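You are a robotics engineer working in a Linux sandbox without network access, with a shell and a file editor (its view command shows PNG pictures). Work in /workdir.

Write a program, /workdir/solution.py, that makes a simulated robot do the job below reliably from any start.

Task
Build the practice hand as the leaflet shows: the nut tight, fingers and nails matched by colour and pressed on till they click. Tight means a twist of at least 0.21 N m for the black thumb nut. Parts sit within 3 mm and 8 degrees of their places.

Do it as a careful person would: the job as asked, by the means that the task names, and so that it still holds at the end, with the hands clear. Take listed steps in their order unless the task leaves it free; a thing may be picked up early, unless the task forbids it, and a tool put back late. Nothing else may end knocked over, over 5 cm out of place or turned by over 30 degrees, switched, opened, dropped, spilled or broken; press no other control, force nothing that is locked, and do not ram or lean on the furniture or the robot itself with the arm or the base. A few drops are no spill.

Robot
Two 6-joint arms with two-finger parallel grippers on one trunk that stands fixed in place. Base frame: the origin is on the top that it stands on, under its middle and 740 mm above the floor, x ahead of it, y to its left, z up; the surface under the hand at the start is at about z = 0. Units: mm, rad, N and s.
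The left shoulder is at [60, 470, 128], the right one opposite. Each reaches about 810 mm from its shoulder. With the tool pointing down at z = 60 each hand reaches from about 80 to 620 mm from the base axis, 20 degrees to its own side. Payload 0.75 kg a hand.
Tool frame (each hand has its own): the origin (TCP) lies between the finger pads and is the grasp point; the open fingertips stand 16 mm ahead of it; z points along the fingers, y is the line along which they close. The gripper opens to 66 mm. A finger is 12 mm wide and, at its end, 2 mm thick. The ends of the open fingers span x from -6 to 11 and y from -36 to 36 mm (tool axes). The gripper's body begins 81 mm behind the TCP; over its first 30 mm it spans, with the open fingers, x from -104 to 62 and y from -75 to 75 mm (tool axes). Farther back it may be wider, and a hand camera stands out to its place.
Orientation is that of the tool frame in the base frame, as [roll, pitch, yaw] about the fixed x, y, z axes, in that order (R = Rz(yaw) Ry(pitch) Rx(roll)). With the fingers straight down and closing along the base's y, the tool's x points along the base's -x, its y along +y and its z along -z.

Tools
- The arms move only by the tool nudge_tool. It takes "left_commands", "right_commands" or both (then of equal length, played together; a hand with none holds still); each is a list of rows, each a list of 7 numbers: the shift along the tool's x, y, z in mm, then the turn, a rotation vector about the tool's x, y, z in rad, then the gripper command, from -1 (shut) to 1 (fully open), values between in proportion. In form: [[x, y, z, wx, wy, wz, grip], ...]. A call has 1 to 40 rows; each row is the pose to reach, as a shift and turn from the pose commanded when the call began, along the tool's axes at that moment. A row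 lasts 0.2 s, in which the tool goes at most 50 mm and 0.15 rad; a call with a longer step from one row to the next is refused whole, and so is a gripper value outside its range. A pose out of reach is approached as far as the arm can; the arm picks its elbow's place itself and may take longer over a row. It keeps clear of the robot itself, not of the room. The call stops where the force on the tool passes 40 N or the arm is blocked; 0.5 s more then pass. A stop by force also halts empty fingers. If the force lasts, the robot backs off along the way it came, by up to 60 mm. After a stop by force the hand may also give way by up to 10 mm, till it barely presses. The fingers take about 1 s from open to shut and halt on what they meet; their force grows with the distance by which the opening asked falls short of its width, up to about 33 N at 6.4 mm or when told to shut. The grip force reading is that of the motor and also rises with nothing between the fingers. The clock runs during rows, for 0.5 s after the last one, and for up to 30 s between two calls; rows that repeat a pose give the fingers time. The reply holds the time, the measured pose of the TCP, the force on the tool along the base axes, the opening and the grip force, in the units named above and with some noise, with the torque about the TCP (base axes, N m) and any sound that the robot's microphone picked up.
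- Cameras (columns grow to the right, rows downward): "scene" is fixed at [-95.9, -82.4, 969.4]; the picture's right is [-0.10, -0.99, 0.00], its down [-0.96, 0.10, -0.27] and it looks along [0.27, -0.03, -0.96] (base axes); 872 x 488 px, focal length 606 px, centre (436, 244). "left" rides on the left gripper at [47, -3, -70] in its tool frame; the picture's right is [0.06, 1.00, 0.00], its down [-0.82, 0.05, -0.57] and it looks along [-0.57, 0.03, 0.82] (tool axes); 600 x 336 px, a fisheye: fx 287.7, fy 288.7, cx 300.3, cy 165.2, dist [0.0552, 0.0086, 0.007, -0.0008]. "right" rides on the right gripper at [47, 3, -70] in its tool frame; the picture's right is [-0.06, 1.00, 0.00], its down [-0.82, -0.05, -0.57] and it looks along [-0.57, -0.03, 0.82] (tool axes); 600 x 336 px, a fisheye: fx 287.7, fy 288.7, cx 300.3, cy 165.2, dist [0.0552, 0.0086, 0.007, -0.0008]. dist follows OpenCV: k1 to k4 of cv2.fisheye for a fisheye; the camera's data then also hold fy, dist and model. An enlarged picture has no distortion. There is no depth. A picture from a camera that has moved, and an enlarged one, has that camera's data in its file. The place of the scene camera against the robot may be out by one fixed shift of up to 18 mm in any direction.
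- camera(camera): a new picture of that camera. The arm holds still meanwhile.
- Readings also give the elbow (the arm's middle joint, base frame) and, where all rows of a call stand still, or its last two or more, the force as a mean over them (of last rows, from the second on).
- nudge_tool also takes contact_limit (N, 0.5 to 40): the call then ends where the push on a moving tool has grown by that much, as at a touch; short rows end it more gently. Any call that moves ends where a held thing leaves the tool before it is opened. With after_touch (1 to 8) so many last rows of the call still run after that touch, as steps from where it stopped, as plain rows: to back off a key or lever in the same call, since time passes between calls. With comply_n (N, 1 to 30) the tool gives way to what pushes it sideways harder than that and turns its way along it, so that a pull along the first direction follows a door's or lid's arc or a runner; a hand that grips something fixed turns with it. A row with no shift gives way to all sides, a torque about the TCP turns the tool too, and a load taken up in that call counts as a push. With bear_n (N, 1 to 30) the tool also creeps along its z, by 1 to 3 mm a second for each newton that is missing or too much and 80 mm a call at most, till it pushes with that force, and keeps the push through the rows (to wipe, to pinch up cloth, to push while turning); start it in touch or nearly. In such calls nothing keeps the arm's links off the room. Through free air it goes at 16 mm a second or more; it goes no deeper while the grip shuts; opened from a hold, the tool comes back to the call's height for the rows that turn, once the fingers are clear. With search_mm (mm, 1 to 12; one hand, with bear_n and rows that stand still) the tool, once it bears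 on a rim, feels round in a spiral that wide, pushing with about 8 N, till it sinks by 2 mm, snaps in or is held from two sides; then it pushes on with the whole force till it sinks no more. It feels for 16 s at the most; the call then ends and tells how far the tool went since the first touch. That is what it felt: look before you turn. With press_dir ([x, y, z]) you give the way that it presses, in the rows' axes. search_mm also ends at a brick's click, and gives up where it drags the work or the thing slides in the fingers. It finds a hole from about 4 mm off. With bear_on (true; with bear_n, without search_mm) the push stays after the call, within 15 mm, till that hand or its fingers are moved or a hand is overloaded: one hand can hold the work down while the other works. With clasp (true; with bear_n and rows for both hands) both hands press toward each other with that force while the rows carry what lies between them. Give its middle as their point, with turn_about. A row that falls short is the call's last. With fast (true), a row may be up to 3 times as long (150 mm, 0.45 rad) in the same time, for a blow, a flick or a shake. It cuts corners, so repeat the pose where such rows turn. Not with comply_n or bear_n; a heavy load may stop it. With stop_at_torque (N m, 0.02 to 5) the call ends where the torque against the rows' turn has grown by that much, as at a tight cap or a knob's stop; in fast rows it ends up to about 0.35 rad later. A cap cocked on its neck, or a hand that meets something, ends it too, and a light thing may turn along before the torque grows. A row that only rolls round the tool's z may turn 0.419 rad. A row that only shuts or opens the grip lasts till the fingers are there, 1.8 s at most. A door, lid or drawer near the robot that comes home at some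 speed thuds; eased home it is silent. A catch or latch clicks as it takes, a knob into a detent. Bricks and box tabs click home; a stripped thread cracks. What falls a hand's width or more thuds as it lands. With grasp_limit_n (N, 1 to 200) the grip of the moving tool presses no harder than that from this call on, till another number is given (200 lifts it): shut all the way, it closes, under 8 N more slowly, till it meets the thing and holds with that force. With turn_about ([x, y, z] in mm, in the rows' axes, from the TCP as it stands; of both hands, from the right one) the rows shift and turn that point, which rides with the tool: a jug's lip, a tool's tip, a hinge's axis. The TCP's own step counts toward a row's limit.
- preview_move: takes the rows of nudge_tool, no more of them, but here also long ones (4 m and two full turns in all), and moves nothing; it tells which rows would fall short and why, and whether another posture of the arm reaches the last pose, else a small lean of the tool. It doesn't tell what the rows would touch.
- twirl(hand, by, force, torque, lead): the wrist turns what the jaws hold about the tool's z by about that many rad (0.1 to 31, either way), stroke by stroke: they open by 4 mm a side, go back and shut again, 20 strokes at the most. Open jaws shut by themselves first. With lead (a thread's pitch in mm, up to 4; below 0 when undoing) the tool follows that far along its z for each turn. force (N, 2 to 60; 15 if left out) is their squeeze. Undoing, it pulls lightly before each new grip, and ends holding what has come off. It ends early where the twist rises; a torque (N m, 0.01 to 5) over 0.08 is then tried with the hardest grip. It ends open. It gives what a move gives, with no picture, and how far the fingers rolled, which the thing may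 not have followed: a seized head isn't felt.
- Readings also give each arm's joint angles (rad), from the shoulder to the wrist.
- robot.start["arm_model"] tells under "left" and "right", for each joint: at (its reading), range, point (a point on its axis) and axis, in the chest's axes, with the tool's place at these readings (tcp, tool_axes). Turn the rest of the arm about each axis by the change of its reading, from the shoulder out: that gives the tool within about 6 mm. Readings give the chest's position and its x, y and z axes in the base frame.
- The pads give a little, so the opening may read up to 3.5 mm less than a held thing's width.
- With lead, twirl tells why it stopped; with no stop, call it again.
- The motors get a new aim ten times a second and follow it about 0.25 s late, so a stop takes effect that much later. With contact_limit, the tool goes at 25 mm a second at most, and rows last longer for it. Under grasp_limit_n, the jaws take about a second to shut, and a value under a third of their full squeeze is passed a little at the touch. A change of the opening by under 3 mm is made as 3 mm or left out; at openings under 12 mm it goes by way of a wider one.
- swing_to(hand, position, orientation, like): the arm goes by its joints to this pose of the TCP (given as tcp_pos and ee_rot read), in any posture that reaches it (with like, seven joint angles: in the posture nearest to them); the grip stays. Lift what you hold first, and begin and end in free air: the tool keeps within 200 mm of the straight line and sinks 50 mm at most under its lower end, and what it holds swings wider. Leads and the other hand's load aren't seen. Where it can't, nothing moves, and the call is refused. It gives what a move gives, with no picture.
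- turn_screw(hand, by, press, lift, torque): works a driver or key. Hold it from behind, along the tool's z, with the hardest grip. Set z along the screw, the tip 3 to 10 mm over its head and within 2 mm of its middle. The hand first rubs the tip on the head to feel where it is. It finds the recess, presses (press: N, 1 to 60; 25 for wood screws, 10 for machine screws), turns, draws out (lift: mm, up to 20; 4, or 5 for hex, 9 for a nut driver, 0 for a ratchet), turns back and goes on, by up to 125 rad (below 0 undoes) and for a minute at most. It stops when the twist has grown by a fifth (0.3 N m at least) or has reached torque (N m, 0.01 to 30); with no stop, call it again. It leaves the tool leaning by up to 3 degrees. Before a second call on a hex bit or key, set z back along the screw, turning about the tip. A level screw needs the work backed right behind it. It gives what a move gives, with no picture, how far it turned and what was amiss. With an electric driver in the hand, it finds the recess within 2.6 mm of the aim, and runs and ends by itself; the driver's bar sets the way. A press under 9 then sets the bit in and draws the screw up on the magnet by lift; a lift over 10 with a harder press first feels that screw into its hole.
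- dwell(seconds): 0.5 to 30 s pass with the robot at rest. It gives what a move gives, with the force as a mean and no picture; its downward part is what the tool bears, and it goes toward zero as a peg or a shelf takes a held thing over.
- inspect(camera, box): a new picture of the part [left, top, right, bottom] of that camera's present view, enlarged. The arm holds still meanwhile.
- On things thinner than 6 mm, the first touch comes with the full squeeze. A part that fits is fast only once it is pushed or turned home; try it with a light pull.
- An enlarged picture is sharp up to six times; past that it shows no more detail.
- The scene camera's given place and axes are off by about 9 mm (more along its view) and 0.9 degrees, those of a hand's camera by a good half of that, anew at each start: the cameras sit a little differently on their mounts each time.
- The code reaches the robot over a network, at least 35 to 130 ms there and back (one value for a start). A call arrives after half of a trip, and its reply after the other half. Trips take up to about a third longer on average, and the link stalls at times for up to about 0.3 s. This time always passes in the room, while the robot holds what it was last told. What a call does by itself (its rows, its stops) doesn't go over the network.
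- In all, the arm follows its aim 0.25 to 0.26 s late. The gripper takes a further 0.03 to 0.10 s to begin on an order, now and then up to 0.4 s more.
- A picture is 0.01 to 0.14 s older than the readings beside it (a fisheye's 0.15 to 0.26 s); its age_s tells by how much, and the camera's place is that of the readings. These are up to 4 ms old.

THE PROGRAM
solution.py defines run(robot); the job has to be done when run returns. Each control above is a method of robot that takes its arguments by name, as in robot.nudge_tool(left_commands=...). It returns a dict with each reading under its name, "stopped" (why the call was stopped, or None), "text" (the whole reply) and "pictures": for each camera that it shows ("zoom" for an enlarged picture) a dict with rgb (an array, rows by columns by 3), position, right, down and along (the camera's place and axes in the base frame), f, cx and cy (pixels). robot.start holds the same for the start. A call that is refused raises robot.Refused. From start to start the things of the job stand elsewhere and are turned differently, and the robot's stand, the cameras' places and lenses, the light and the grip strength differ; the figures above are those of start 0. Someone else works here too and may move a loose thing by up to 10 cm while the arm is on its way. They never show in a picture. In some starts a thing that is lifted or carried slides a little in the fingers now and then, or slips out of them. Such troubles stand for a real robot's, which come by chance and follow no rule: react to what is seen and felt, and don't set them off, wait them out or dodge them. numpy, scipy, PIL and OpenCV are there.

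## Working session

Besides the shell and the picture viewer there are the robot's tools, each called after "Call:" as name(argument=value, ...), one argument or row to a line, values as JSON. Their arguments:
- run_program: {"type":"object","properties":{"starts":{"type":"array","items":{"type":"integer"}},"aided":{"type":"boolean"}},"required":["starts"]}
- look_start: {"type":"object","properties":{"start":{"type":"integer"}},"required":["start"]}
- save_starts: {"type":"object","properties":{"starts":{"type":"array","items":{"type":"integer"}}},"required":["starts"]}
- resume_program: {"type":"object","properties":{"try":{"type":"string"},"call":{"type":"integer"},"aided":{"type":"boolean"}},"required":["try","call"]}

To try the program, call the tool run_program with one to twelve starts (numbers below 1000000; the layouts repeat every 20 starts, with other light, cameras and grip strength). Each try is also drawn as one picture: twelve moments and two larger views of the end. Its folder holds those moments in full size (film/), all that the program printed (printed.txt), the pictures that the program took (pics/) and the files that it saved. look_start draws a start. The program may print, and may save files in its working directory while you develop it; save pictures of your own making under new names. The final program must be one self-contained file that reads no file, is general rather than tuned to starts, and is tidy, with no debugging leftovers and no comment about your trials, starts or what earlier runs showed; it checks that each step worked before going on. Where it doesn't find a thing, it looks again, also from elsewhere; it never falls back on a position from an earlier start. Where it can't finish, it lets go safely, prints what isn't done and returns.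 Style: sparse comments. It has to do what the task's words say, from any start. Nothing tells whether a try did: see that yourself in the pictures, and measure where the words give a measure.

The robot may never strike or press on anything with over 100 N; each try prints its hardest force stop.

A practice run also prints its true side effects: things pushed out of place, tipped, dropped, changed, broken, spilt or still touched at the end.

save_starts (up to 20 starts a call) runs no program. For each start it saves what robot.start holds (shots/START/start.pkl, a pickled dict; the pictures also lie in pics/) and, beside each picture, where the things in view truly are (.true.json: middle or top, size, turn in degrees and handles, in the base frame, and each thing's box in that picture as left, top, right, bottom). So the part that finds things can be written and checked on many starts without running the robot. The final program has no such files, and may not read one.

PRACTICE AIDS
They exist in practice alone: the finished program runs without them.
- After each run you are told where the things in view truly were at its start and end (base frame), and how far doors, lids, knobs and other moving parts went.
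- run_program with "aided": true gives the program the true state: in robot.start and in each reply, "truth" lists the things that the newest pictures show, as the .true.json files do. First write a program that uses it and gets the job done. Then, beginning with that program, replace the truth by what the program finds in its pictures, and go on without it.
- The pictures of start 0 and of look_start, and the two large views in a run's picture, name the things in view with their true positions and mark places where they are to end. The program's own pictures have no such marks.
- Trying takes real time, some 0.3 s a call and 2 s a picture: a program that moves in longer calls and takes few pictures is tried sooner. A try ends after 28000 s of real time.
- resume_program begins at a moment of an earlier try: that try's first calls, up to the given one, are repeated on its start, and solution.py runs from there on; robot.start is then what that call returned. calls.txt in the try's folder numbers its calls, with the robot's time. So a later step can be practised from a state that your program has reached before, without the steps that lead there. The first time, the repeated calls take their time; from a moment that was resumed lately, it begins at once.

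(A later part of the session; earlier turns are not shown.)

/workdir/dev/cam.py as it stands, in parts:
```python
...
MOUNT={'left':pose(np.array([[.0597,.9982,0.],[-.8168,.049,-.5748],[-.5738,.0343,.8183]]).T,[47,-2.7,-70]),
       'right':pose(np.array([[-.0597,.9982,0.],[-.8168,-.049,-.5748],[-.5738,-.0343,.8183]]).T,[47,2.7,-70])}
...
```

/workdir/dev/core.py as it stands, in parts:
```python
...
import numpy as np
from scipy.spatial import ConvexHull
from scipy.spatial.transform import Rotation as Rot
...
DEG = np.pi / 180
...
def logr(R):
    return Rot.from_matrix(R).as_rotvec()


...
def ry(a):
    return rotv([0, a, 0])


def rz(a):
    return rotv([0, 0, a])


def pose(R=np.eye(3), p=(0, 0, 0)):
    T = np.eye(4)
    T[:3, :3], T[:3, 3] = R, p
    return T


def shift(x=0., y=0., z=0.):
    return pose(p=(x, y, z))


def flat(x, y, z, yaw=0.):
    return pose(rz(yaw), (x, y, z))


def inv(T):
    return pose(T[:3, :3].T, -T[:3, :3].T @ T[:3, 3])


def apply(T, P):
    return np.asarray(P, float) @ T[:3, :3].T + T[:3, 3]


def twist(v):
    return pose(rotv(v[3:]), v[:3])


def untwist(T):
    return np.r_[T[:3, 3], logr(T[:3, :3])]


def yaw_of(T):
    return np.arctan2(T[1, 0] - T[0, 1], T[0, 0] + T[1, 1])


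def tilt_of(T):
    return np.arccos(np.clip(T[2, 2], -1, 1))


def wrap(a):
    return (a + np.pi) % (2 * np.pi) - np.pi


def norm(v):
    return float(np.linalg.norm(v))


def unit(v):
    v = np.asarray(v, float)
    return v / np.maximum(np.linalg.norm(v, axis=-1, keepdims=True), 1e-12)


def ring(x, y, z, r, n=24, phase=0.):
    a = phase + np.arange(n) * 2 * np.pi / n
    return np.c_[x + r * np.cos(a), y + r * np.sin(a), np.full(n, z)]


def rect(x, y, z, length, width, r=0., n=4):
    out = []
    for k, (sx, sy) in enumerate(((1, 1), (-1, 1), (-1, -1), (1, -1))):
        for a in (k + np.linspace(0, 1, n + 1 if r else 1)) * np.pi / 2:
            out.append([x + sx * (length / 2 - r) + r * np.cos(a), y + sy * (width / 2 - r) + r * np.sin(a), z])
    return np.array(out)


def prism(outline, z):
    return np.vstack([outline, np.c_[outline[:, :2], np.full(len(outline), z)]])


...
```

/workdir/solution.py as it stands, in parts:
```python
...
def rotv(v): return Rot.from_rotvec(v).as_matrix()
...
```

```bash
mkdir -p /workdir/src; cd /workdir/src; python3 - <<'E'
s=open('../dev/core.py').read()
head=s.split('# ---------------------------------------------------------------- edge fitting')[0]
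open('geo.py','w').write(head.rstrip()+'''


def section(x, width, z0, z1, power, y=0.):
    a = (np.arange(20) + .5) * np.pi / 10
    c, s = (np.sign(v) * np.abs(v) ** power for v in (np.cos(a), np.sin(a)))
    return np.c_[np.full(20, x), y + width / 2 * c, (z0 + z1) / 2 + (z1 - z0) / 2 * s]


def turned(R, about):
    return pose(R, np.asarray(about, float) - R @ about)


''')
E
cat > vision.py <<'E'
# ---------------------------------------------------------------- pictures

class Picture:
    def __init__(self, p):
        self.f, self.centre = p["f"], np.array([p["cx"], p["cy"]]) - .5
        self.log = np.log(cv2.GaussianBlur(p["rgb"].astype(np.float32), (0, 0), .8) + 12)
        self.size = np.array(p["rgb"].shape[1::-1])

    def project(self, X):
        return X[..., :2] / np.maximum(X[..., 2:], 1e-3) * self.f + self.centre

    def shows(self, p, border=4):
        return (p > border).all(-1) & (p < self.size - border).all(-1)

    def read(self, p):
        p = p.astype(np.float32)
        return cv2.remap(self.log, p[..., 0], p[..., 1], cv2.INTER_LINEAR, borderMode=cv2.BORDER_REPLICATE)


class View:
    """Pictures from one camera pose, with the (features, pose) pairs that may stand in their way."""

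    def __init__(self, pictures, cam, others=()):
        self.pictures, self.cam, self.others = sorted(pictures, key=lambda p: -p.f), cam, list(others)

    def behind(self, others):
        return View(self.pictures, self.cam, self.others + list(others))

    def colours(self, P):
        X = apply(inv(self.cam), P).reshape(-1, 3)
        out = np.full(X.shape, np.nan, np.float32)
        todo = np.flatnonzero(X[:, 2] > 5)
        for pic in self.pictures:
            p = pic.project(X[todo])
            ok = pic.shows(p, 1)
            p = np.rint(p[ok]).astype(int)
            out[todo[ok]] = pic.log[p[:, 1], p[:, 0]]
            todo = todo[~ok]
        return out.reshape(np.shape(P))


def camera_pose(p):
    return pose(Rot.from_matrix(np.array([p["right"], p["down"], p["along"]]).T).as_matrix(), p["position"])


def fisheye_pixel(c, u, v):
    r = max(np.hypot(u, v), 1e-9)
    t = np.arctan(r)
    d = t * np.polyval([*c["dist"][::-1], 1], t * t) / r
    return c["cx"] + c["f"] * u * d, c["cy"] + c["fy"] * v * d


def fisheye_ray(c, x, y):
    a, b = (x - c["cx"]) / c["f"], (y - c["cy"]) / c["fy"]
    t = d = max(np.hypot(a, b), 1e-9)
    for _ in range(8):
        t = d / np.polyval([*c["dist"][::-1], 1], t * t)
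    return a * np.tan(t) / d, b * np.tan(t) / d


def fisheye_box(c, X):
    """A strip of the fisheye picture whose enlargement, a square, holds the camera-frame points."""
    uv = np.clip(X[:, :2] / np.maximum(X[:, 2:], 5), -1.5, 1.5)
    lo, hi = uv.min(0), uv.max(0)
    u, v = (lo + hi) / 2
    v = np.clip(v, -.58, .58)
    s = min(max(hi[0] - u, hi[1] - v, v - lo[1], .14), 1.6)
    u = np.clip(u, s - 1.65, 1.65 - s)
    x0, x1, y = fisheye_pixel(c, u - s, v)[0], fisheye_pixel(c, u + s, v)[0], fisheye_pixel(c, u, v)[1]
    gain = .7 * c["f"] / (1 + u * u + v * v + s * s)
    for _ in range(14):
        y, x0 = np.clip(y, 5, 331), np.clip(x0, 0, 585)
        x1 = np.clip(x1, x0 + 12, 600)
        box = [x0, y - 5, x1, y + 5]
        P = np.array([fisheye_ray(c, a, b) for a in box[::2] for b in box[1::2]])
        x0 += gain * (u - s - P[:, 0].min())
        x1 += gain * (u + s - P[:, 0].max())
        y += gain * (v - (P[:, 1].min() + P[:, 1].max()) / 2)
    return [int(round(k)) for k in box]


# ---------------------------------------------------------------- edge fitting

class Feature:
    """A flat loop, or the outline of a convex solid. Outward across its edge, tone . log(rgb) rises;
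    blend is the weight of a change of any kind. Without a tone it only hides things."""

    def __init__(self, name, verts, tone=None, solid=True, step=1.5, sigma=.08, keep=None, blend=0.):
        self.name, self.verts, self.tone, self.solid = name, np.asarray(verts, float), tone, solid
        self.step, self.sigma, self.keep, self.blend = step, sigma, keep, blend
        self.planes = np.unique(ConvexHull(self.verts).equations.round(5), axis=0) if solid else None

    def moved(self, T):
        keep = self.keep and (lambda P: self.keep(apply(inv(T), P)))
        return Feature(self.name, apply(T, self.verts), self.tone, self.solid, self.step, self.sigma, keep, self.blend)

    def outline(self, T):
        """Vertices in clockwise order in the picture, for the part at T in the camera's frame."""
        X = apply(T, self.verts)
        d = unit(X.mean(0))
        if (X @ d).min() < 1:
            return None
        if not self.solid:
            facing = unit(np.cross(X - X[0], np.roll(X, -1, 0) - X[0]).sum(0)) @ d < -.15
            return self.verts[::-1] if facing else None
        a = unit(np.cross([0, 1, .01], d))
        return self.verts[ConvexHull(np.c_[X @ a, X @ np.cross(d, a)] / (X @ d)[:, None]).vertices]

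    def samples(self, T):
        V = None if self.tone is None else self.outline(T)
        if V is None:
            return np.zeros((0, 3)), np.zeros((0, 3))
        P, along = walk(V, self.step)
        ok = self.keep(P) if self.keep else slice(None)
        return P[ok], along[ok]


def walk(V, step):
    sides = np.roll(V, -1, 0) - V
    ends = np.r_[0, np.cumsum(np.linalg.norm(sides, axis=1))]
    n = max(int(ends[-1] / step), 6)
    s = (np.arange(n) + .5) * ends[-1] / n
    k = np.searchsorted(ends, s) - 1
    return V[k] + unit(sides[k]) * (s - ends[k])[:, None], unit(sides[k])


def hidden(X, things, margin=.4, skip=None):
    """Which camera-frame points lie behind a solid of the (features, pose) pairs."""
    out = np.zeros(len(X), bool)
    near = 1 - (4 * margin + .5) / np.linalg.norm(X, axis=1)
    for feats, T in things:
        back = inv(T)
        eye, P = back[:3, 3], apply(back, X)
        for f in feats:
            if f.solid and f is not skip:
                a = f.planes[:, :3] @ eye + f.planes[:, 3] - margin
                b = (P - eye) @ f.planes[:, :3].T
                t = -a / np.where(np.abs(b) < 1e-9, 1e-9, b)
                enter = np.where(b < 0, t, 0).max(1)
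                out |= (enter < np.where(b >= 0, t, np.inf).min(1)) & (enter < near)
    return out


def sample_edges(view, feats, T, margin):
    """Rows of: point, direction, tone, blend, sigma and feature number, for the edges in sight."""
    back = inv(view.cam)
    rows = [np.zeros((0, 12))]
    for k, f in enumerate(feats):
        P, along = f.samples(back @ T)
        if len(P):
            ok = ~hidden(apply(back @ T, P), [(feats, back @ T)], .1, f)
            rows.append(np.c_[P, along, np.tile([*f.tone, f.blend, f.sigma, k], (len(P), 1))][ok])
    S = np.vstack(rows)
    X = apply(back @ T, S[:, :3])
    return S[(X[:, 2] > 10) & ~hidden(X, [(f, back @ U) for f, U in view.others], margin)]


def find_edges(view, S, T, reach):
    """Searches across each sampled edge, reach mm either way; gives the plane through the eye and what it finds."""
    T = inv(view.cam) @ T
    X, X2 = apply(T, S[:, :3]), apply(T, S[:, :3] + .1 * S[:, 3:6])
    n = len(X)
    plane, strength, grain, seen = np.zeros((n, 3)), np.zeros(n), np.ones(n), np.zeros(n, bool)
    for pic in view.pictures:
        k = np.flatnonzero(pic.shows(pic.project(X)) & ~seen)
        if len(k) == 0:
            continue
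        seen[k] = True
        p = pic.project(X[k])
        t = unit(pic.project(X2[k]) - p)
        out = np.c_[t[:, 1], -t[:, 0]]
        m = unit(np.cross(X[k], X2[k]))
        px_mm = pic.f / X[k, 2] / np.hypot(m[:, 0], m[:, 1])
        span = np.maximum(reach * px_mm, 2.5)
        half = int(np.clip(span.max(), 5, 24))
        step = np.maximum(span / half, .5)
        line = p[:, None] + (np.arange(-half - 2, half + 3) * step[:, None])[..., None] * out[:, None]
        profile = sum(pic.read(line + a * t[:, None]) for a in (-1.5, 0, 1.5)) / 3
        g = (profile[:, 2:] - profile[:, :-2]) / np.minimum(step, 1.5)[:, None, None]
        g = np.einsum("nsc,nc->ns", g, S[k, 6:9]) + S[k, 9:10] * np.sqrt(np.square(g).mean(2))
        peak = np.where((g[:, 1:-1] >= g[:, :-2]) & (g[:, 1:-1] >= g[:, 2:]), g[:, 1:-1], 0)
        best = np.argmax(peak * np.exp(-.7 * (np.arange(-half, half + 1) / half) ** 2), 1)
        r = np.arange(len(k))
        a, b, c = g[r, best], g[r, best + 1], g[r, best + 2]
        d = (best - half + np.clip((c - a) / np.maximum(2 * (2 * b - a - c), 1e-6), -.5, .5)) * step
        q = (p + d[:, None] * out - pic.centre) / pic.f
        plane[k] = unit(np.c_[out, -(q * out).sum(1)])
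        strength[k], grain[k] = peak[r, best], np.maximum(step / 2, 1) / px_mm
    return plane @ view.cam[:3, :3].T, strength, grain, seen


class Fit:
    def __init__(self, T, cov, names, good):
        self.T, self.cov, self.names, self.good = T, cov, names, good

    def count(self, *names):
        return int(self.good[np.isin(self.names, names)].sum() if names else self.good.sum())

    def share(self, *names):
        return self.count(*names) / max(np.isin(self.names, names).sum() if names else len(self.names), 6)

    def spread(self, point=(0, 0, 0)):
        J = np.c_[np.eye(3), np.cross(np.eye(3), point).T]
        return np.sqrt(np.diag(J @ self.cov @ J.T))


def fit(views, feats, T, prior, reach=3., centre=None, pivot=(0, 0, 0)):
    """Refines a part's pose T. prior: sigmas (mm, degrees) of the pivot about the pose centre, in the part's axes."""
    A = np.eye(6)
    A[:3, 3:] = np.cross(np.eye(3), pivot).T
    W0 = A.T @ np.diag(1 / np.square(np.r_[prior[:3], np.multiply(prior[3:], DEG)])) @ A
    centre = T if centre is None else centre
    reaches = [reach, reach]
    while reaches[-1] > .5:
        reaches.append(max(reaches[-1] * .55, .5))
    for reach in reaches + [.5]:
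        rows = []
        for view in views:
            S = sample_edges(view, feats, T, .3 + reach / 3)
            m, strength, grain, seen = find_edges(view, S, T, reach)
            rows.append(np.c_[S[:, :3], m, m @ view.cam[:3, 3], np.hypot(S[:, 10], .35 * grain),
                              np.clip(strength / EDGE_FLOOR - 1, 0, 1), S[:, 11]][seen])
        E = np.vstack(rows)
        P, m, level, sigma, trust = E[:, :3], E[:, 3:6], E[:, 6], E[:, 7], E[:, 8]
        for cut in (2 * reach, reach, reach * .6, reach * .4):
            e = (apply(T, P) * m).sum(1) - level
            w = trust * np.clip(1 - (e / np.maximum(cut, 3 * sigma)) ** 2, 0, 1) ** 2 / (sigma ** 2 + (reach / 10) ** 2)
            local = m @ T[:3, :3]
            J = np.c_[local, np.cross(P, local)]
            H = J.T @ (J * w[:, None]) / 4 + W0
            T = T @ twist(-np.linalg.solve(H, J.T @ (w * e) / 4 + W0 @ untwist(inv(centre) @ T)))
    names = np.array([f.name for f in feats])[E[:, 9].astype(int)]
    return Fit(T, np.linalg.inv(H), names, (trust > .3) & (np.abs(e) < 2.5 * sigma))


EDGE_FLOOR = .04


# ---------------------------------------------------------------- coarse search

def probes(loop, gap, tone, n, weight=1., keep=None):
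    """Rows of: point inside, point outside, tone and weight, round an anticlockwise flat loop."""
    P, along = walk(loop, np.linalg.norm(np.roll(loop, -1, 0) - loop, axis=1).sum() / (n + .5))
    out = np.cross(along, [0, 0, 1]) * gap
    rows = np.c_[P - out, P + out, np.tile([*tone, 0], (len(P), 1))]
    rows = rows[keep(P)] if keep else rows
    rows[:, 9] = weight / len(rows)
    return rows


def contrast(view, rows, poses):
    """How well the probes match at each pose, from -1 to 1."""
    out = []
    for k in range(0, len(poses), 2000):
        T = poses[k:k + 2000]
        a, b = (view.colours(P @ T[:, :3, :3].transpose(0, 2, 1) + T[:, None, :3, 3]) for P in (rows[:, :3], rows[:, 3:6]))
        c = np.nan_to_num(np.einsum("npc,pc->np", b - a, rows[:, 6:9]))
        out.append(np.tanh(c / .25) @ rows[:, 9] / rows[:, 9].sum())
    return np.concatenate(out)


def scatter(sigma, n, about=(0, 0, 0)):
    v = RANDOM.normal(size=(n, 6)) * np.r_[sigma[:3], np.multiply(sigma[3:], DEG)]
    v[0] = 0
    D = np.tile(np.eye(4), (n, 1, 1))
    D[:, :3, :3] = Rot.from_rotvec(v[:, 3:]).as_matrix()
    D[:, :3, 3] = v[:, :3] + about - D[:, :3, :3] @ np.asarray(about, float)
    return D


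def best_poses(view, rows, poses, count, apart):
    """Numbers of the best matching poses that differ from each other."""
    score = contrast(view, rows, poses)
    order = np.argsort(-score)[:600]
    marks = rows[::max(len(rows) // 6, 1), :3] @ poses[order, :3, :3].transpose(0, 2, 1) + poses[order, None, :3, 3]
    out = []
    while len(order) and len(out) < count:
        out.append(order[0])
        far = np.linalg.norm(marks - marks[0], axis=2).max(1) > apart
        order, marks = order[far], marks[far]
    return out


def polish(view, rows, T, sigma, about):
    for scale in (1, .6, .35):
        poses = T @ scatter(np.multiply(sigma, scale), 250, about)
        poses = poses[np.argsort(-contrast(view, rows, poses))[:8]]
        T = poses[0] @ twist(np.mean([untwist(inv(poses[0]) @ U) for U in poses], 0))
    return T


def round_spots(view, area, z, radius, tone, count):
    """Middles of the clearest round patches at height z; area is x0, x1, y0, y1."""
    xs, ys = np.meshgrid(np.arange(*area[:2]), np.arange(*area[2:]))
    level = np.einsum("yxc,c->yx", view.colours(np.stack([xs, ys, np.full(xs.shape, z)], -1)), tone)
    pad, gap = int(radius * 1.5 + 3), max(1.5, .3 * radius)
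    level = np.pad(level, pad, constant_values=np.nan)
    score = np.zeros(xs.shape, np.float32)
    for d in ring(0, 0, 0, 1, 12):
        (i, j), (k, m) = (pad + np.rint(d[1::-1] * r).astype(int) for r in (radius - gap, radius + gap))
        c = level[k:k + xs.shape[0], m:m + xs.shape[1]] - level[i:i + xs.shape[0], j:j + xs.shape[1]]
        score += np.tanh(np.nan_to_num(c) / .3)
    score = cv2.GaussianBlur(score, (0, 0), .8)
    peaks = np.argwhere((score >= cv2.dilate(score, np.ones((7, 7), np.uint8))) & (score > 1.5))
    peaks = peaks[np.argsort(-score[tuple(peaks.T)])[:count]]
    return [np.array([xs[i, j], ys[i, j], z]) for i, j in peaks]


RANDOM = np.random.default_rng(0)


E
cat > parts.py <<'E'
# ---------------------------------------------------------------- the parts (mm, each in its own frame)

DARK, LIGHT, SKIN, NONE = (1 / 3,) * 3, (-1 / 3,) * 3, (-.6, 0, .6), (0, 0, 0)
TONES = {"blue": (.6, 0, -.6), "green": (.5, -.7, .2), "yellow": (0, -.7, .7), "orange": (-.6, 0, .6),
         "pink": (-.5, 1, -.5)}
PEGS = {c: flat(x, y, 0, a * DEG) for c, (x, y, a) in zip(TONES, (
    (-47.1, 48, 122), (-106.5, 35.35, 156), (-113.25, 12.1, 172), (-113.25, -12.1, 188), (-106.5, -35.35, 204)))}
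SLOT_AT = dict(zip(TONES, (38, 54, 63, 57, 40)))
FINGER_WIDTH = dict(zip(TONES, (18.3, 16.7, 16.7, 16.3, 15.1)))
POSTS = ((-86, 20, 37.7), (-86, -20, 37.7), (-66.7, 79.4, 41.7), (-154.9, 56.9, 41.7), (-174.5, 20.8, 41.7),
         (-168.6, -19.85, 41.7), (-142.1, -51.2, 41.7))
PIN, BOARD_TOP, PLATE_TOP, STUD_TOP, NAIL_STAND = -37, 8, 18, 80, 22


class Part:
    """features: what is fitted; probes, marks: what is searched for; keys: features that must match;
    period: the turn after which it looks the same; home: its place in the plate's frame."""

    def __init__(self, name, features, probes, marks, keys, period=360, home=None, colour=None):
        self.name, self.features, self.probes, self.marks = name, features, np.vstack(probes), marks
        self.keys, self.period, self.home, self.colour = keys, period * DEG, home, colour
        V = np.vstack([f.verts for f in features])
        self.hull = V[ConvexHull(V).vertices]
        self.middle = (V.min(0) + V.max(0)) / 2
        self.size = np.linalg.norm(V - self.middle, axis=1).max()

    def match(self, result):
        return np.prod([result.share(*key.split()) for key in self.keys]) ** (1 / len(self.keys))


def hole(x, z, r):
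    return Feature("hole", ring(x, 0, z, r), DARK, False, 1)


def make_plate():
    edge = rect(-84.5, 0, 17.6, 235, 190, 19.8)
    F = [Feature("edge", prism(edge, BOARD_TOP), DARK, step=4, sigma=.15)]
    for x, y, z in POSTS:
        F += [Feature("post", prism(ring(x, y, z - .5, 4.45, 20), 16), DARK, step=2, sigma=.15,
                      keep=lambda P, z=z: (P[:, 2] > 19) & (P[:, 2] < z - 2)),
              Feature("top", ring(x, y, z, 4, 20), LIGHT, False, 2, .2)]
    for x, top, dark in ((0, STUD_TOP, 52), (PIN, 61, 48)):
        F.append(Feature("post", prism(ring(x, 0, top, 4, 20), 16), DARK, step=2, sigma=.15,
                         keep=lambda P, z=dark: (P[:, 2] > 19) & (P[:, 2] < z)))
    return Part("plate", F, [probes(rect(-84.5, 0, 14, 235, 190, 20), gap, DARK, 36) for gap in (5, 14)], [],
                ["edge", "post top"])


def make_block():
    pink = TONES["pink"]
    F = [Feature("edge", prism(rect(0, 0, 19.9, 73.8, 45.8), .1), pink, step=2)]
    F += [hole(x, 20, 4.6) for x in (-18.5, 18.5)]
    P = [probes(rect(0, 0, 13, 74, 46), 6, pink, 24, 2)] + [probes(ring(x, 0, 20, 4.6), 2.5, DARK, 6) for x in (-18.5, 18.5)]
    return Part("pink block", F, P, [((18.5, 0, 20), 4.6, DARK), ((0, 0, 16), 29, pink)], ["edge", "hole"], 180,
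                shift(PIN / 2, 0, PLATE_TOP))


def make_palm():
    back = [section(x, w, 0, h, .12, y) for x, y, w, h in
            ((-10, 0, 55, 22), (-55, -2.3, 73.4, 17.5), (-90, -.3, 80.4, 16.9), (-98, 0, 67, 16.8), (-103.3, 0, 23.6, 16.5))]
    wrist = [section(20.7, 35, 3.3, 18.7, .12), section(15.7, 48.3, 0, 22, .12), section(-12, 50.4, 0, 22, .12)]
    F = [hole(0, 22, 4.48), hole(PIN, 22, 4.48),
         Feature("edge", np.vstack(wrist), SKIN, step=2, sigma=.4, keep=lambda P: P[:, 0] > -3),
         Feature("edge", np.vstack(back), SKIN, step=3, sigma=.4,
                 keep=lambda P: (P[:, 0] < -57) | ((P[:, 1] < 0) & (P[:, 0] < -14))),
         Feature("ball", prism(np.array([[-50, 30, 0], [-31, 44, 0], [-8, 25, 0], [-30, 10, 0]]), 18))]
    P = [probes(ring(x, 0, 22, 4.5), 2.5, DARK, 6, 1.5) for x in (0, PIN)]
    for c, T in PEGS.items():
        peg = np.vstack([rect(0, 0, 10.7, 6.4, 3.5, .2, 2), prism(rect(0, 0, 10.2, 7.4, 4.5, .6, 2), 3.7)])
        F += [Feature("peg", peg, TONES[c], step=.8, keep=lambda P: P[:, 2] > 4.7).moved(T),
              Feature("tab", prism(rect(-.2, 0, 3.7, 24, 12.6, .8, 2), 0), SKIN, sigma=.2, keep=lambda P: P[:, 0] > 0).moved(T)]
        P.append(probes(apply(T, rect(0, 0, 8, 8, 6)), 2.5, TONES[c], 6))
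    return Part("palm", F, P, [((x, 0, 22), 4.5, DARK) for x in (0, PIN)], ["hole", "peg"], home=shift(z=38))


def make_washer():
    F = [Feature("edge", prism(ring(0, 0, 2, 11, 36), 0), NONE, step=1.2, blend=1),
         Feature("hole", ring(0, 0, 2, 4.3), NONE, False, 1, blend=1)]
    P = [probes(ring(0, 0, 2, 11), 2, LIGHT, 12), probes(ring(0, 0, 2, 4.3), 2, DARK, 8)]
    return Part("washer", F, P, [((0, 0, 2), 11, LIGHT), ((0, 0, 2), 4.3, DARK)], ["edge", "hole"], 0, shift(z=60))


def make_nut():
    F = [Feature("edge", prism(ring(0, 0, 15, 14.9, 12), 0), DARK, keep=lambda P: P[:, 2] > 1),
         Feature("hole", ring(0, 0, 15, 4.2), DARK, False, 1, blend=.5)]
    P = [probes(ring(0, 0, 9, 15.5), 5, DARK, 16, 2), probes(ring(0, 0, 15, 4.2), 2, DARK, 8)]
    return Part("thumb nut", F, P, [((0, 0, 9), 15.5, DARK)], ["edge", "hole"], 30, shift(z=62))


def make_finger(c):
    s, w = SLOT_AT[c], FINGER_WIDTH[c]
    body = [section(x, k * w, z0, z1, .66) for x, k, z0, z1 in
            ((-8.6, .75, 2.1, 14.8), (-6.1, 1, 0, 16.6), (s / 2, 1.02, 0, 16.3), (s - 10, .95, 0, 14.3))]
    tip = [section(s + x, k * w, z0, z1, .66) for x, k, z0, z1 in
           ((-12, .95, 0, 12), (4, .94, 0, 12), (8.5, .83, .7, 11.3), (11.7, .43, 3.5, 9.2))]
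    F = [Feature("dot", ring(0, 0, 16.8, 3.95), np.multiply(TONES[c], .7), False, 1, blend=.4),
         Feature("slot", rect(s, 0, 12, 8.4, 4.35), DARK, False, 1, blend=.3),
         Feature("edge", np.vstack(body), SKIN, sigma=.3, keep=lambda P: P[:, 0] < s - 12),
         Feature("edge", np.vstack(tip), SKIN, sigma=.3, keep=lambda P: P[:, 0] > s - 6)]
    P = [probes(ring(0, 0, 16.8, 4), 2, TONES[c], 8), probes(rect(s, 0, 12, 8.4, 4.4), 2, DARK, 8),
         probes(rect(s / 2 + 1.5, 0, 9, s + 21, w + 1, 6), 3.5, SKIN, 16)]
    return Part(c + " finger", F, P, [((0, 0, 16.8), 4, TONES[c]), ((s, 0, 12), 3.2, DARK)], ["dot", "slot"],
                home=shift(z=42) @ PEGS[c], colour=c)


def make_nail(c):
    V = []
    for x in np.array([0, .3, 1, 2.5, 5, 8, 12, 16, 22, 30]) * 29.7 / 30:
        wide, high = (np.sqrt(max(1 - (1 - min(x / r, 1)) ** 2, 1e-4)) for r in (13.2, 7.9))
        wide *= 7.88 * (1 - .06 * max(x / 29.7 - .45, 0))
        V += [[x - NAIL_PEG, wide * np.sign(np.cos(a)) * abs(np.cos(a)) ** .93, .3 + 5.8 * high * abs(np.sin(a)) ** 1.67]
              for a in np.linspace(0, np.pi, 13)]
    V = np.array(V)
    rim = V[ConvexHull(V[:, :2]).vertices] * [1, 1, 0] + [0, 0, 2]
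    return Part(c + " nail", [Feature("edge", V, TONES[c], step=1)], [probes(rim, gap, TONES[c], 20) for gap in (1.5, 3)],
                [((15.5 - NAIL_PEG, 0, 2), 12, TONES[c])], ["edge"], home=shift(z=54) @ PEGS[c] @ shift(SLOT_AT[c]), colour=c)


def jaws(width, tone=DARK):
    """The gripper as its own camera sees it, in the tool's frame."""
    tip = [[x, y, 16] for x in (-5.05, 6) for y in (0, 1.56)]
    end = [[x, y, -14] for x in (-15.85, 10.97) for y in (3.06, 15.13)]
    wedge = tip + [np.multiply(b, 2) - a for a, b in zip(tip, end)]
    root = [[x, y, z] for x in (-30, 24) for y in (7, 44) for z in (-30, -80)]
    F = [Feature("rail", prism(rect(-42, 0, -76, 124, 200), -110))]
    for side in (-1, 1):
        a, b, c = ((np.array(V, float) + [0, width / 2 - .1, 0]) * [1, side, 1] for V in (tip + end, wedge, root))
        F += [Feature("jaw%d" % side, a, tone, step=.7, keep=lambda P: P[:, 2] > -8)] if tone else \
            [Feature("jaw", b), Feature("jaw", c)]
    return F


NAIL_PEG = 10.1
PLATE, BLOCK, PALM, WASHER, NUT = make_plate(), make_block(), make_palm(), make_washer(), make_nut()
FINGERS, NAILS = [make_finger(c) for c in TONES], [make_nail(c) for c in TONES]


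E
cat > arm.py <<'E'
# ---------------------------------------------------------------- the arms

DOWN = pose(np.diag([-1., 1, -1]))
TIP = np.array([.5, 0, 16])
UPPER, FORE, HAND, CROOK = np.hypot(60, 300), 300, 200, np.arctan2(60, 300)
LOW = np.array([-3.0, -1.75, .45, -1.5, .15, -3.02])
HIGH = np.array([3.0, 1.19, 3.05, 1.5, 2.17, 3.02])


class Trouble(Exception):
    pass


def forward(q, jacobian=False):
    """The tool's pose from the shoulder."""
    R, p, axes, points = np.eye(3), np.zeros(3), [], []
    for angle, axis, link in zip(q, (2, 1, 1, 2, 1, 2), ((0, 0, 0), (60, 0, 300), (0, 0, FORE), (0, 0, 0), (0, 0, 0), (0, 0, HAND))):
        axes.append(R[:, axis])
        points.append(p)
        c, s = np.cos(angle), np.sin(angle)
        R = R @ ([[c, -s, 0], [s, c, 0], [0, 0, 1]] if axis == 2 else [[c, 0, s], [0, 1, 0], [-s, 0, c]])
        p = p + R @ link
    return np.vstack([np.cross(axes, p - np.array(points)).T, np.array(axes).T]) if jacobian else pose(R, p)


def inverse(T):
    x, y, z = T[:3, 3] - HAND * T[:3, 2]
    bend = np.arccos(np.clip((x * x + y * y + z * z - UPPER ** 2 - FORE ** 2) / (2 * UPPER * FORE), -1, 1))
    waist, elbow = np.arctan2(y, x), bend + CROOK
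    shoulder = np.arctan2(np.hypot(x, y), z) - np.arctan2(FORE * np.sin(bend), UPPER + FORE * np.cos(bend)) - CROOK
    M = (rz(waist) @ ry(shoulder + elbow)).T @ T[:3, :3]
    return np.array([waist, shoulder, elbow, np.arctan2(M[1, 2], M[0, 2]), np.arccos(np.clip(M[2, 2], -1, 1)),
                     np.arctan2(M[2, 1], -M[2, 0])])


def down(x, y, z, yaw=0., lean=0.):
    """Tool pose with the fingertips at x, y, z; at yaw 0 the camera is on the -x side, and lean lowers it."""
    return flat(x, y, z, yaw) @ pose(ry(-lean)) @ DOWN @ shift(*-TIP)


class Arm:
    """q: motor angles as read; aim: as commanded. base, offset and mount turn them into true poses."""

    def __init__(self, robot, name):
        self.robot, self.name, self.side = robot, name, 1 if name == "left" else -1
        self.shoulder = shift(60, 470 * self.side, 128)
        self.lens = robot.start["pictures"][name]
        self.given_mount = pose(ry(-35.08 * DEG) @ rz(np.pi / 2), (47, -2.7 * self.side, -70))
        self.given_mount[:3, :3] = rz(-3.425 * DEG * self.side) @ self.given_mount[:3, :3]
        self.base, self.offset, self.mount = self.shoulder, np.zeros(6), self.given_mount
        self.slack = np.array([[-2.5, -30, -12, -3, -7, -4], [2.5, -3, 3, 3, 7, 4]]) / 1000
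        self.take(robot.start)
        self.aim, self.adrift, self.grip, self.squeeze = self.q, True, self.width / 33 - 1, 200

    def take(self, reply):
        R = Rot.from_euler("xyz", reply[self.name + "_ee_rot"]).as_matrix()
        self.q = inverse(inv(self.shoulder) @ pose(R, reply[self.name + "_tcp_pos"]))
        self.width = reply[self.name + "_width"]
        self.force = np.array(reply.get(self.name + "_mean force", reply[self.name + "_force"]))
        self.torque = np.array(reply[self.name + "_torque"])
        self.reply = reply
        return reply

    def pose_at(self, q):
        return self.base @ forward(q + self.offset)

    @property
    def tool(self):
        return self.pose_at(self.q)

    @property
    def tip(self):
        return apply(self.tool, TIP)

    def solve(self, T):
        q = inverse(inv(self.base) @ T) - self.offset
        q[5] = wrap(q[5])
        return q

    def margin(self, T):
        """How far (rad) the joints stay from their limits at this pose."""
        q = self.solve(T)
        return min(np.minimum(q - LOW, HIGH - q).min(), q[2] + self.offset[2] - LOW[2])

    def send(self, path, **options):
        back = inv(forward(self.aim))
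        rows = [[*untwist(back @ forward(q)).tolist(), float(self.grip)] for q in path]
        reply = self.take(self.robot.nudge_tool(**{self.name + "_commands": rows}, **options))
        self.aim = np.array(path[-1])
        if reply["stopped"] or "out of reach" in reply["text"] or "bear_n" in options:
            self.lose_aim()
        return reply

    def lose_aim(self):
        self.aim, self.adrift = self.q + self.slack.mean(0), True

    def resync(self):
        """After a stop the commanded pose is unknown; a swing to where the tool is sets it anew."""
        if self.adrift:
            aim = np.clip(self.q + self.slack.mean(0), -3.04, 3.04)
            T = self.shoulder @ forward(aim)
            like = np.insert(aim * ([-1, 1, 1, -1, 1, -1] if self.side > 0 else 1), 2, 0)
            try:
                self.take(self.robot.swing_to(hand=self.name, position=T[:3, 3].tolist(), like=like.tolist(),
                                              orientation=Rot.from_matrix(T[:3, :3]).as_euler("xyz").tolist()))
                self.aim, self.adrift = aim, False
            except self.robot.Refused:
                pass

    def line(self, start, T, speed):
        """Motor angles, a row each, that take the fingertips straight to T; the roll stays within its range."""
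        A, goal = self.pose_at(start), np.clip(self.solve(T), LOW - .02, HIGH + .02)
        a, b = apply(A, TIP), apply(T, TIP)
        n = int(1.5 * max(norm(b - a) / speed, np.abs(goal - start).max() / .09, norm(logr(A[:3, :3].T @ T[:3, :3])) / .11)) + 1
        path = []
        for s in np.arange(1, n) / n:
            s = s * s * (3 - 2 * s)
            z = unit(A[:3, 2] * (1 - s) + T[:3, 2] * s)
            x = unit(np.cross([0, 1, .01], z))
            q = self.solve(pose(np.c_[x, np.cross(z, x), z], a * (1 - s) + b * s - TIP[2] * z))
            path.append(np.r_[q[:5], start[5] * (1 - s) + goal[5] * s])
        return path + [goal]

    def play(self, path, **options):
        rows, last = [], self.aim
        for q in path:
            step = untwist(inv(forward(last)) @ forward(q))
            n = int(max(norm(step[:3]) / 45, norm(step[3:]) / .14)) + 1
            rows += [last + (q - last) * k / n for k in range(1, n + 1)]
            last = q
        for k in range(0, len(rows), 40):
            reply = self.send(rows[k:k + 40], **options)
            if reply["stopped"]:
                break
        return reply

    def move(self, *poses, speed=36., hold=1):
        """Through the poses in free air; each joint's command runs ahead by its friction."""
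        path = [self.q]
        for T in poses:
            path += self.line(path[-1], T, speed)
        path = np.array(path)
        lag, aims = self.aim - self.q, []
        for step, q in zip(np.diff(path, axis=0), path[1:]):
            lag = np.clip(lag + 2 * step, np.minimum(self.slack[0], lag), np.maximum(self.slack[1], lag))
            aims.append(q + lag)
        reply = self.play(aims + aims[-1:] * hold)
        if not self.adrift:
            late = path[-1] - path[max(len(path) - 5, 0)]
            self.learn(np.where(np.abs(late) > .02, late, 0))
        return not reply["stopped"]

    def learn(self, moved):
        lag = self.aim - self.q
        self.slack = np.array([np.where(moved < -.0012, lag, np.minimum(self.slack[0], lag)),
                               np.where(moved > .0012, lag, np.maximum(self.slack[1], lag))])
        width = np.clip(self.slack[1] - self.slack[0], .6 * PLAY, 1.5 * PLAY)
        nearer_top = np.where(np.abs(moved) > .0012, moved > 0, lag > self.slack.mean(0))
        self.slack = np.where(nearer_top, [self.slack[1] - width, self.slack[1]], [self.slack[0], self.slack[0] + width])

    def step(self, change):
        """Moves some joints by a little; the others are left held by their friction."""
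        before, lag = self.q, self.aim - self.q
        edge = np.where(change > 0, self.slack[1], self.slack[0])
        edge = np.where(np.abs(edge - lag) > .002, lag + .85 * (edge - lag), edge)
        ease = .2 * (self.slack[1] - self.slack[0])
        aim = before + np.where(change == 0, np.clip(lag, self.slack[0] + ease, self.slack[1] - ease), change + edge)
        self.send([aim, aim])
        self.learn(self.q - before)

    def settle(self, T, point=TIP, within=.25, tries=10):
        """Brings a point of the tool to where it is at T: height by the shoulder, the rest by the wrist."""
        for k in range(tries):
            miss = np.r_[apply(T, point) - apply(self.tool, point), logr(T[:3, :3] @ self.tool[:3, :3].T)]
            rough = norm(miss[3:5]) > .8 * DEG or norm(miss[:2]) > 2
            if not rough and norm(miss[:2]) < within and abs(miss[2]) < 3 * within and abs(miss[5]) < 1.2 * within * DEG:
                return True
            if rough:
                change = self.solve(T) - self.q
                change[np.abs(change) < .002] = 0
            else:
                J = forward(self.q + self.offset, True)
                J = np.vstack([self.base[:3, :3] @ J[:3], self.base[:3, :3] @ J[3:]])
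                J[:3] += np.cross(J[3:].T, self.tool[:3, :3] @ point).T
                joints, rows = ([1, 3, 4, 5], [0, 1, 2, 5]) if abs(miss[2]) > 2 * within else ([3, 4, 5], [0, 1, 5])
                change = np.zeros(6)
                change[joints] = np.linalg.solve(J[np.ix_(rows, joints)], miss[rows])
                change[np.abs(change) < [1, 0, 1, within / 500, within / 500, within / 100]] = 0
            self.step(change)
        return False

    def jaws_to(self, width, squeeze=None):
        self.grip = float(np.clip(width / 33 - 1, -1, 1))
        options = {} if squeeze in (None, self.squeeze) else {"grasp_limit_n": squeeze}
        self.squeeze = squeeze or self.squeeze
        self.send([self.aim] * 3, **options)

    def look(self, *regions, wide=False):
        """An enlarged picture for each set of points; q follows what the picture's own reading says."""
        boxes = [fisheye_box(self.lens, apply(inv(self.tool @ self.mount), P)) for P in regions] + [[0, 0, 600, 336]] * wide
        shots = [self.robot.inspect(camera=self.name, box=box)["pictures"]["zoom"] for box in boxes]
        self.q = inverse(inv(self.shoulder) @ camera_pose(shots[0]) @ inv(self.given_mount))
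        return View([Picture(p) for p in shots], self.tool @ self.mount, [(jaws(self.width, None), self.tool)])


PLAY = np.array([5, 30, 15, 6, 14, 8]) / 1000


E
cat > /workdir/src/lib.py <<'E'
import pickle,sys,os,json,time
for _f in ('geo','vision','parts','arm'): exec(open(f'/workdir/src/{_f}.py').read())
E
cd /workdir/dev; python3 -c "
exec(open('../src/lib.py').read()); exec(open('cam.py').read())
np.set_printoptions(precision=4,suppress=True)
class R: start=pickle.load(open('../shots/0/start.pkl','rb'))
for h in ('left','right'):
    a=Arm(R,h); print(a.given_mount-MOUNT[h], a.q, R.start[h+'_joint angles'], a.tip)
print(down(1,2,3,0,.3))
"
```

```text
[[ 0.     -0.0001  0.0001  0.    ]
 [ 0.     -0.0001  0.      0.    ]
 [ 0.      0.0001  0.0001  0.    ]
 [ 0.      0.      0.      0.    ]] [-1.1159  0.7505  0.4366  0.0002  1.9706 -1.1142] [1.115, 0.752, 0.0, 0.435, 0.002, 1.97, 1.114] [289.3884   0.0344 202.8056]
[[-0.     -0.0001  0.0001  0.    ]
 [ 0.      0.0001 -0.      0.    ]
 [ 0.      0.0001  0.0001  0.    ]
 [ 0.      0.      0.      0.    ]] [ 0.2914 -0.3045  1.574  -0.0015  1.8797  0.2905] [0.29, -0.304, 0.0, 1.574, 0.0, 1.88, 0.29] [ 301.088  -397.8577  305.204 ]
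[[-0.9553  0.      0.2955 -3.2507]
 [ 0.      1.      0.      2.    ]
 [-0.2955  0.     -0.9553 18.4331]
 [ 0.      0.      0.      1.    ]]
```

```bash
cd /workdir/src; sed -i 's/^from scipy.spatial import ConvexHull/from scipy.optimize import least_squares\nfrom scipy.spatial import ConvexHull/' geo.py
cat > find.py <<'E'
# ---------------------------------------------------------------- finding things

GOOD = .6


def outline_probes(view, feats, T, gap, most=90):
    S = sample_edges(view, feats, T, 1.5)
    S = S[np.abs(S[:, 6:9]).sum(1) > 0]
    S = S[np.isfinite(view.colours(apply(T, S[:, :3]))[:, 0])]
    S = S[::len(S) // most + 1]
    out = gap * unit(np.cross(S[:, 3:6], S[:, :3] - (inv(T) @ view.cam)[:3, 3]))
    return np.c_[S[:, :3] - out, S[:, :3] + out, S[:, 6:9], 1 / np.sqrt(S[:, 10])]


def refind(view, feats, T, sigma, pivot=(0, 0, 0), match=Fit.share, gap=1.5):
    """Fits a thing known to be near T; where that matches badly, from other starting poses too."""
    best = fit([view], feats, T, sigma, min(max(sigma[:2]) * 1.3, 3), pivot=pivot)
    if match(best) < .85:
        rows = outline_probes(view, feats, T, gap)
        if len(rows) > 8:
            poses = T @ scatter(sigma, 3000, pivot)
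            for k in best_poses(view, rows, poses, 3, 2 * gap):
                U = polish(view, rows, poses[k], np.multiply(sigma, .3), pivot)
                best = max(best, fit([view], feats, U, sigma, 1.5, T, pivot), key=match)
    return best


def levelled(T, about):
    return pose(rz(yaw_of(T)), apply(T, about) - rz(yaw_of(T)) @ about)


def fit_lying(view, part, T, reach=2.5):
    """Fits a part that lies free; it counts as level unless a tilt explains the picture better."""
    loose = fit([view], part.features, T, (8, 8, 5, 7, 7, 10), reach, pivot=part.middle)
    if tilt_of(loose.T) > 14 * DEG and part.match(loose) > GOOD:
        return loose
    level = fit([view], part.features, levelled(loose.T, part.middle), (8, 8, 3, .4, .4, 10), 2, pivot=part.middle)
    tilted = tilt_of(loose.T) > 3 * DEG and loose.count() > 1.06 * level.count()
    return loose if tilted or part.match(loose) > part.match(level) + .1 else level


def search(view, part, area, floor, avoid=()):
    """The best match of a part within area (x0, x1, y0, y1) that is not at a place to avoid, or None."""
    yaws = np.arange(0, part.period or 1e-3, min(2.2 / part.size, 10 * DEG))
    tilts = [np.eye(3)]
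    if part in FINGERS:
        tilts += [ry(a * DEG) for a in (-21, -11, 11, 21)]
    if part is NUT:
        tilts += [rotv(a * DEG * d) for a in (18, 36) for d in ring(0, 0, 0, 1, 12)]
    turns = np.array([rz(a) @ R for a in yaws for R in tilts])
    poses = []
    for point, radius, tone in part.marks:
        for spot in round_spots(view, area, floor + point[2], radius, tone, int(np.clip((area[1] - area[0]) / 16, 3, 14))):
            T = np.tile(np.eye(4), (len(turns), 1, 1))
            T[:, :3, :3], T[:, :3, 3] = turns, spot - turns @ point
            poses.append(T)
    if not poses:
        return None
    poses = np.concatenate(poses)
    middles = poses[:, :2, :3] @ part.middle + poses[:, :2, 3]
    for place, radius in avoid:
        free = np.linalg.norm(middles - place[:2], axis=1) > radius
        poses, middles = poses[free], middles[free]
    best, best_score = None, 0
    for k in best_poses(view, part.probes, poses, 4, 8) if len(poses) else ():
        T = polish(view, part.probes, poses[k], (1.2, 1.2, 2, 2.5, 2.5, 80 / part.size), part.middle)
        if contrast(view, part.probes, T[None])[0] < .8 * best_score:
            continue
        result = fit_lying(view, part, T)
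        score = contrast(view, part.probes, result.T[None])[0]
        if part.match(result) > .45 and score > .2 and score * part.match(result) > best_score:
            best, best_score = result, score * part.match(result)
    return best


def search_plate(view, poses):
    found = []
    for k in best_poses(view, PLATE.probes, poses, 4, 15):
        T = polish(view, PLATE.probes, poses[k], (5, 5, 5, 1.5, 1.5, 2), PLATE.middle)
        found.append(fit([view], PLATE.features, T, (20, 20, 20, 4, 4, 5), 7, pivot=PLATE.middle))
        if PLATE.match(found[-1]) > .8:
            break
    return max(found, key=PLATE.match)


def ball(point, radius):
    return np.asarray(point, float) + radius * np.vstack([np.eye(3), -np.eye(3), ring(0, 0, 0, 1, 4, np.pi / 4)])


def around(part, T, margin):
    return (apply(T, part.hull)[:, None] + ball((0, 0, 0), margin)).reshape(-1, 3)


def calibrate_camera(arm):
    """Finds where the hand's camera truly sits, from the outline of the jaws."""
    view = arm.look(apply(arm.tool, np.vstack([ball((0, s * (arm.width / 2 + 3), 8), 20) for s in (-1, 1)])))
    view, feats = View(view.pictures, arm.given_mount), jaws(arm.width)
    rows = outline_probes(view, feats, np.eye(4), 1.)
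    grid = np.mgrid[-16:16.1:1, -16:16.1:1, -16:16.1:4].reshape(3, -1).T
    poses = np.array([shift(*d) for d in grid @ arm.given_mount[:3, :3].T])
    best = max((fit([view], feats, poses[k], (10, 10, 10, .4, .4, .4), 1.5, pivot=TIP)
                for k in best_poses(view, rows, poses, 3, 2)), key=Fit.count)
    if min(best.share("jaw-1"), best.share("jaw1")) < .8:
        return False
    arm.mount = inv(best.T) @ arm.given_mount
    return True


def calibrate_joints(arm, sightings, mount):
    """Fits the joints' zero errors and the arm's place to (motor angles, true camera pose) pairs."""
    sigma = np.r_[25, 25, 1, np.multiply([.1, .1, 4, .01, 3, 3, 3, 3, 3], DEG), .3, .3, .2, np.full(3, .25 * DEG)]

    def model(x):
        x = x * sigma
        return arm.shoulder @ twist(x[:6]), x[6:12], twist(x[12:]) @ mount

    def misfit(x):
        base, offset, cam = model(x)
        errors = [untwist(cam @ inv(seen) @ base @ forward(q + offset)) for q, seen in sightings]
        return np.r_[np.ravel(errors / np.repeat([.7, .12 * DEG], 3)), x]

    arm.base, arm.offset, arm.mount = model(least_squares(misfit, np.zeros(18), loss="soft_l1", f_scale=2).x)


E
cat > job.py <<'E'
# ---------------------------------------------------------------- the job

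class Job:
    def __init__(self, robot):
        self.robot = robot
        self.left, self.right = Arm(robot, "left"), Arm(robot, "right")
        self.scene_lens = robot.start["pictures"]["scene"]
        self.scene_cam = camera_pose(self.scene_lens)
        self.at, self.built = {}, {PLATE: np.eye(4)}

    # ------------------------------------------------------------ looking

    def park(self, arm):
        arm.resync()
        x, y, z = arm.tip
        rest = down(310, 420 * arm.side, 230)
        if norm(arm.tip - apply(rest, TIP)) > 30:
            arm.move(*[shift(z=150 - z) @ arm.tool] * int(z < 120), rest)

    def scene(self, *areas):
        c, pictures = self.scene_lens, []
        size = np.array(c["rgb"].shape[1::-1])
        for x0, x1, y0, y1 in areas:
            X = apply(inv(self.scene_cam), [[x, y, 15] for x in (x0, x1) for y in (y0, y1)])
            p = np.clip(X[:, :2] / X[:, 2:] * c["f"] + [c["cx"], c["cy"]], 0, size)
            if np.ptp(p, axis=0).min() > 10:
                box = [int(k) for k in (*p.min(0), *p.max(0))]
                pictures.append(Picture(self.robot.inspect(camera="scene", box=box)["pictures"]["zoom"]))
        return View(pictures, self.scene_cam)

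    def find_plate(self):
        view = self.scene((40, 460, -330, 290))
        grid = np.mgrid[130:360:8, -160:130:8, -40:41:4].reshape(3, -1).T
        found = search_plate(view, np.array([flat(x, y, 0, a * DEG) @ shift(84.5) for x, y, a in grid]))
        if PLATE.match(found) < .4:
            raise Trouble("the plate was not found")
        x, y = apply(found.T, PLATE.middle)[:2]
        view = self.scene((x - 135, x + 135, y - 120, y + 120))
        found = fit([view], PLATE.features, found.T, (20, 20, 20, .7, .7, 5), 3, levelled(found.T, PLATE.middle), PLATE.middle)
        eye, middle = self.scene_cam[:3, 3], apply(found.T, PLATE.middle)
        middle = eye + (middle - eye) * (PLATE.middle[2] - eye[2]) / (middle[2] - eye[2])
        self.at[PLATE] = flat(*middle, yaw_of(found.T)) @ shift(*-PLATE.middle)
        self.scene_cam = self.at[PLATE] @ inv(found.T) @ self.scene_cam

    def calibrate(self, arm):
        plate, sightings, mount = self.at[PLATE], [], None
        arm.jaws_to(30)
        stations = {"right": ((-90, -70, 170, 50, -15), (-110, -170, 110, 90, 0), (-130, -10, 120, -10, -10),
                              (-20, -50, 125, 100, 0), (-170, -90, 130, 30, 0), (-100, -40, 150, -60, -15)),
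                    "left": ((-90, 100, 170, -60, -15), (-170, 170, 110, -50, 0), (-30, 170, 120, -120, 0),
                             (-60, 50, 130, 0, 20), (-110, 120, 140, -90, 10), (-120, 70, 150, 0, -15))}
        for x, y, z, yaw, lean in stations[arm.name]:
            arm.move(plate @ down(x, y, z, yaw * DEG, lean * DEG))
            if mount is None:
                if not calibrate_camera(arm):
                    continue
                mount = arm.mount
            view = arm.look(around(PLATE, plate, 8 if sightings else 45))
            errors = scatter((4, 4, 4, 1, 1, 1), 500) if sightings else scatter((16, 16, 14, 4, 4, 3), 8000)
            found = search_plate(view, view.cam @ errors @ inv(view.cam) @ plate)
            if PLATE.match(found) > GOOD and found.count() > 100:
                sightings.append((arm.q, plate @ inv(found.T) @ view.cam))
                calibrate_joints(arm, sightings, mount)
            if len(sightings) == 4:
                break
        self.park(arm)
        if len(sightings) < 2:
            raise Trouble(f"the {arm.name} camera could not make out the jaws and the plate")
        arm.sightings = sightings

    def survey(self, parts):
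        view = self.scene(*[(x, x + 265, y, y + 470) for x in (-30, 205) for y in (-470, -40)])
        for part in parts:
            taken = [(apply(self.at[PLATE], PLATE.middle), 0)]
            found = search(view, part, (-20, 440, -450, 420), floor_of(part), taken)
            if found:
                self.at[part] = found.T
                print(part.name, apply(found.T, part.middle).round(1), round(yaw_of(found.T) / DEG), round(tilt_of(found.T) / DEG), round(part.match(found), 2))
            else:
                print(part.name, "not found")


def floor_of(part):
    return NAIL_STAND if part in NAILS else 16 if part is WASHER else BOARD_TOP


E
cat > dbg.py <<'E'
import pickle, time, os
class Rec:
    def __init__(s, robot):
        s.r, s.start, s.Refused, s.log, s.n = robot, robot.start, robot.Refused, [], 0
        s.log.append(('start', {}, {k: v for k, v in robot.start.items() if k != 'pictures'}))
        s.log[0][2]['pictures'] = {k: {a: b for a, b in p.items() if a != 'rgb'} for k, p in robot.start['pictures'].items()}
        s.pics = 0
    def __getattr__(s, name):
        def call(**k):
            s.n += 1
            try: r = getattr(s.r, name)(**k)
            except s.Refused as e:
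                print('REFUSED', s.n, name, str(e)[:200]); s.log.append((name, k, str(e))); raise
            o = {a: b for a, b in r.items() if a != 'pictures'}
            if r.get('pictures'):
                s.pics += 1
                o['pictures'] = {a: dict({c: d for c, d in p.items() if c != 'rgb'}, n=s.pics) for a, p in r['pictures'].items()}
            s.log.append((name, k, o))
            if r.get('stopped'): print('STOP', s.n, name, r['stopped'])
            odd = [l for l in r['text'].split('\n') if name not in ('inspect', 'camera') and not l.startswith(('t:', 'left_', 'right_', 'chest')) and 'joints allow' not in l]
            if odd: print('  #', s.n, name, ' / '.join(odd)[:400])
            return r
        return call
    def save(s): pickle.dump(s.log, open('log.pkl', 'wb'))
np.set_printoptions(precision=2, suppress=True, linewidth=200)
ALL = [PLATE, BLOCK, PALM, WASHER, NUT] + FINGERS + NAILS
def checkpoint(job, tag):
    n = job.robot.n + getattr(job, 'n0', 0)
    st = dict(arms={a.name: {k: v for k, v in vars(a).items() if k not in ('robot', 'lens', 'reply', 'part')} for a in (job.left, job.right)},
              scene_cam=job.scene_cam, at={p.name: T for p, T in job.at.items()}, built={p.name: T for p, T in job.built.items()},
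              scene_lens=dict(job.scene_lens), lens={a.name: {k: v for k, v in a.lens.items() if k != 'rgb'} for a in (job.left, job.right)}, n=n)
    pickle.dump(st, open(f'st_{tag}.pkl', 'wb')); print(f'== {tag} call {n} cpu {time.process_time():.0f}')
def restore(robot, path):
    st = pickle.load(open(path, 'rb')); by = {p.name: p for p in ALL}
    robot.start = dict(robot.start, pictures=dict(st['lens'], scene=st['scene_lens']))
    for a in st['arms']:
        if a + '_tcp_pos' not in robot.start:
            robot.start.update({k: v for k, v in robot.r.dwell(seconds=.5).items() if k != 'pictures'}); robot.n += 1
    job = Job(robot); job.n0 = st['n']; job.scene_cam = st['scene_cam']
    for a in (job.left, job.right): vars(a).update(st['arms'][a.name])
    job.at = {by[k]: v for k, v in st['at'].items()}; job.built = {by[k]: v for k, v in st['built'].items()}
    return job
def run(robot):
    robot = Rec(robot)
    try: test(robot)
    finally: robot.save()
E
cat > t_cal.py <<'E'
def test(robot):
    job = Job(robot)
    for a in (job.left, job.right): job.park(a)
    job.find_plate(); print('plate', job.at[PLATE][:3,3], yaw_of(job.at[PLATE])/DEG)
    for a in (job.right, job.left):
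        job.calibrate(a)
        print(a.name, len(a.sightings), 'off', a.offset/DEG, 'base', untwist(inv(a.shoulder)@a.base)/np.repeat([1,DEG],3), 'mount', untwist(inv(a.given_mount)@a.mount)/np.repeat([1,DEG],3))
        print('   worst', np.max([abs(untwist(a.mount@inv(s)@a.pose_at(q)))/np.repeat([1,DEG],3) for q,s in a.sightings],0))
    job.survey(ALL[1:])
    checkpoint(job,'cal')
E
cat > mk.sh <<'E'
#!/bin/bash
cd /workdir/src; cat geo.py vision.py parts.py arm.py find.py job.py dbg.py "$1" > ../solution.py; python3 -m py_compile ../solution.py
E
chmod +x mk.sh; ./mk.sh t_cal.py; sed -i "s/'parts','arm')/'parts','arm','find','job')/" lib.py
```

```text
(no output)
```

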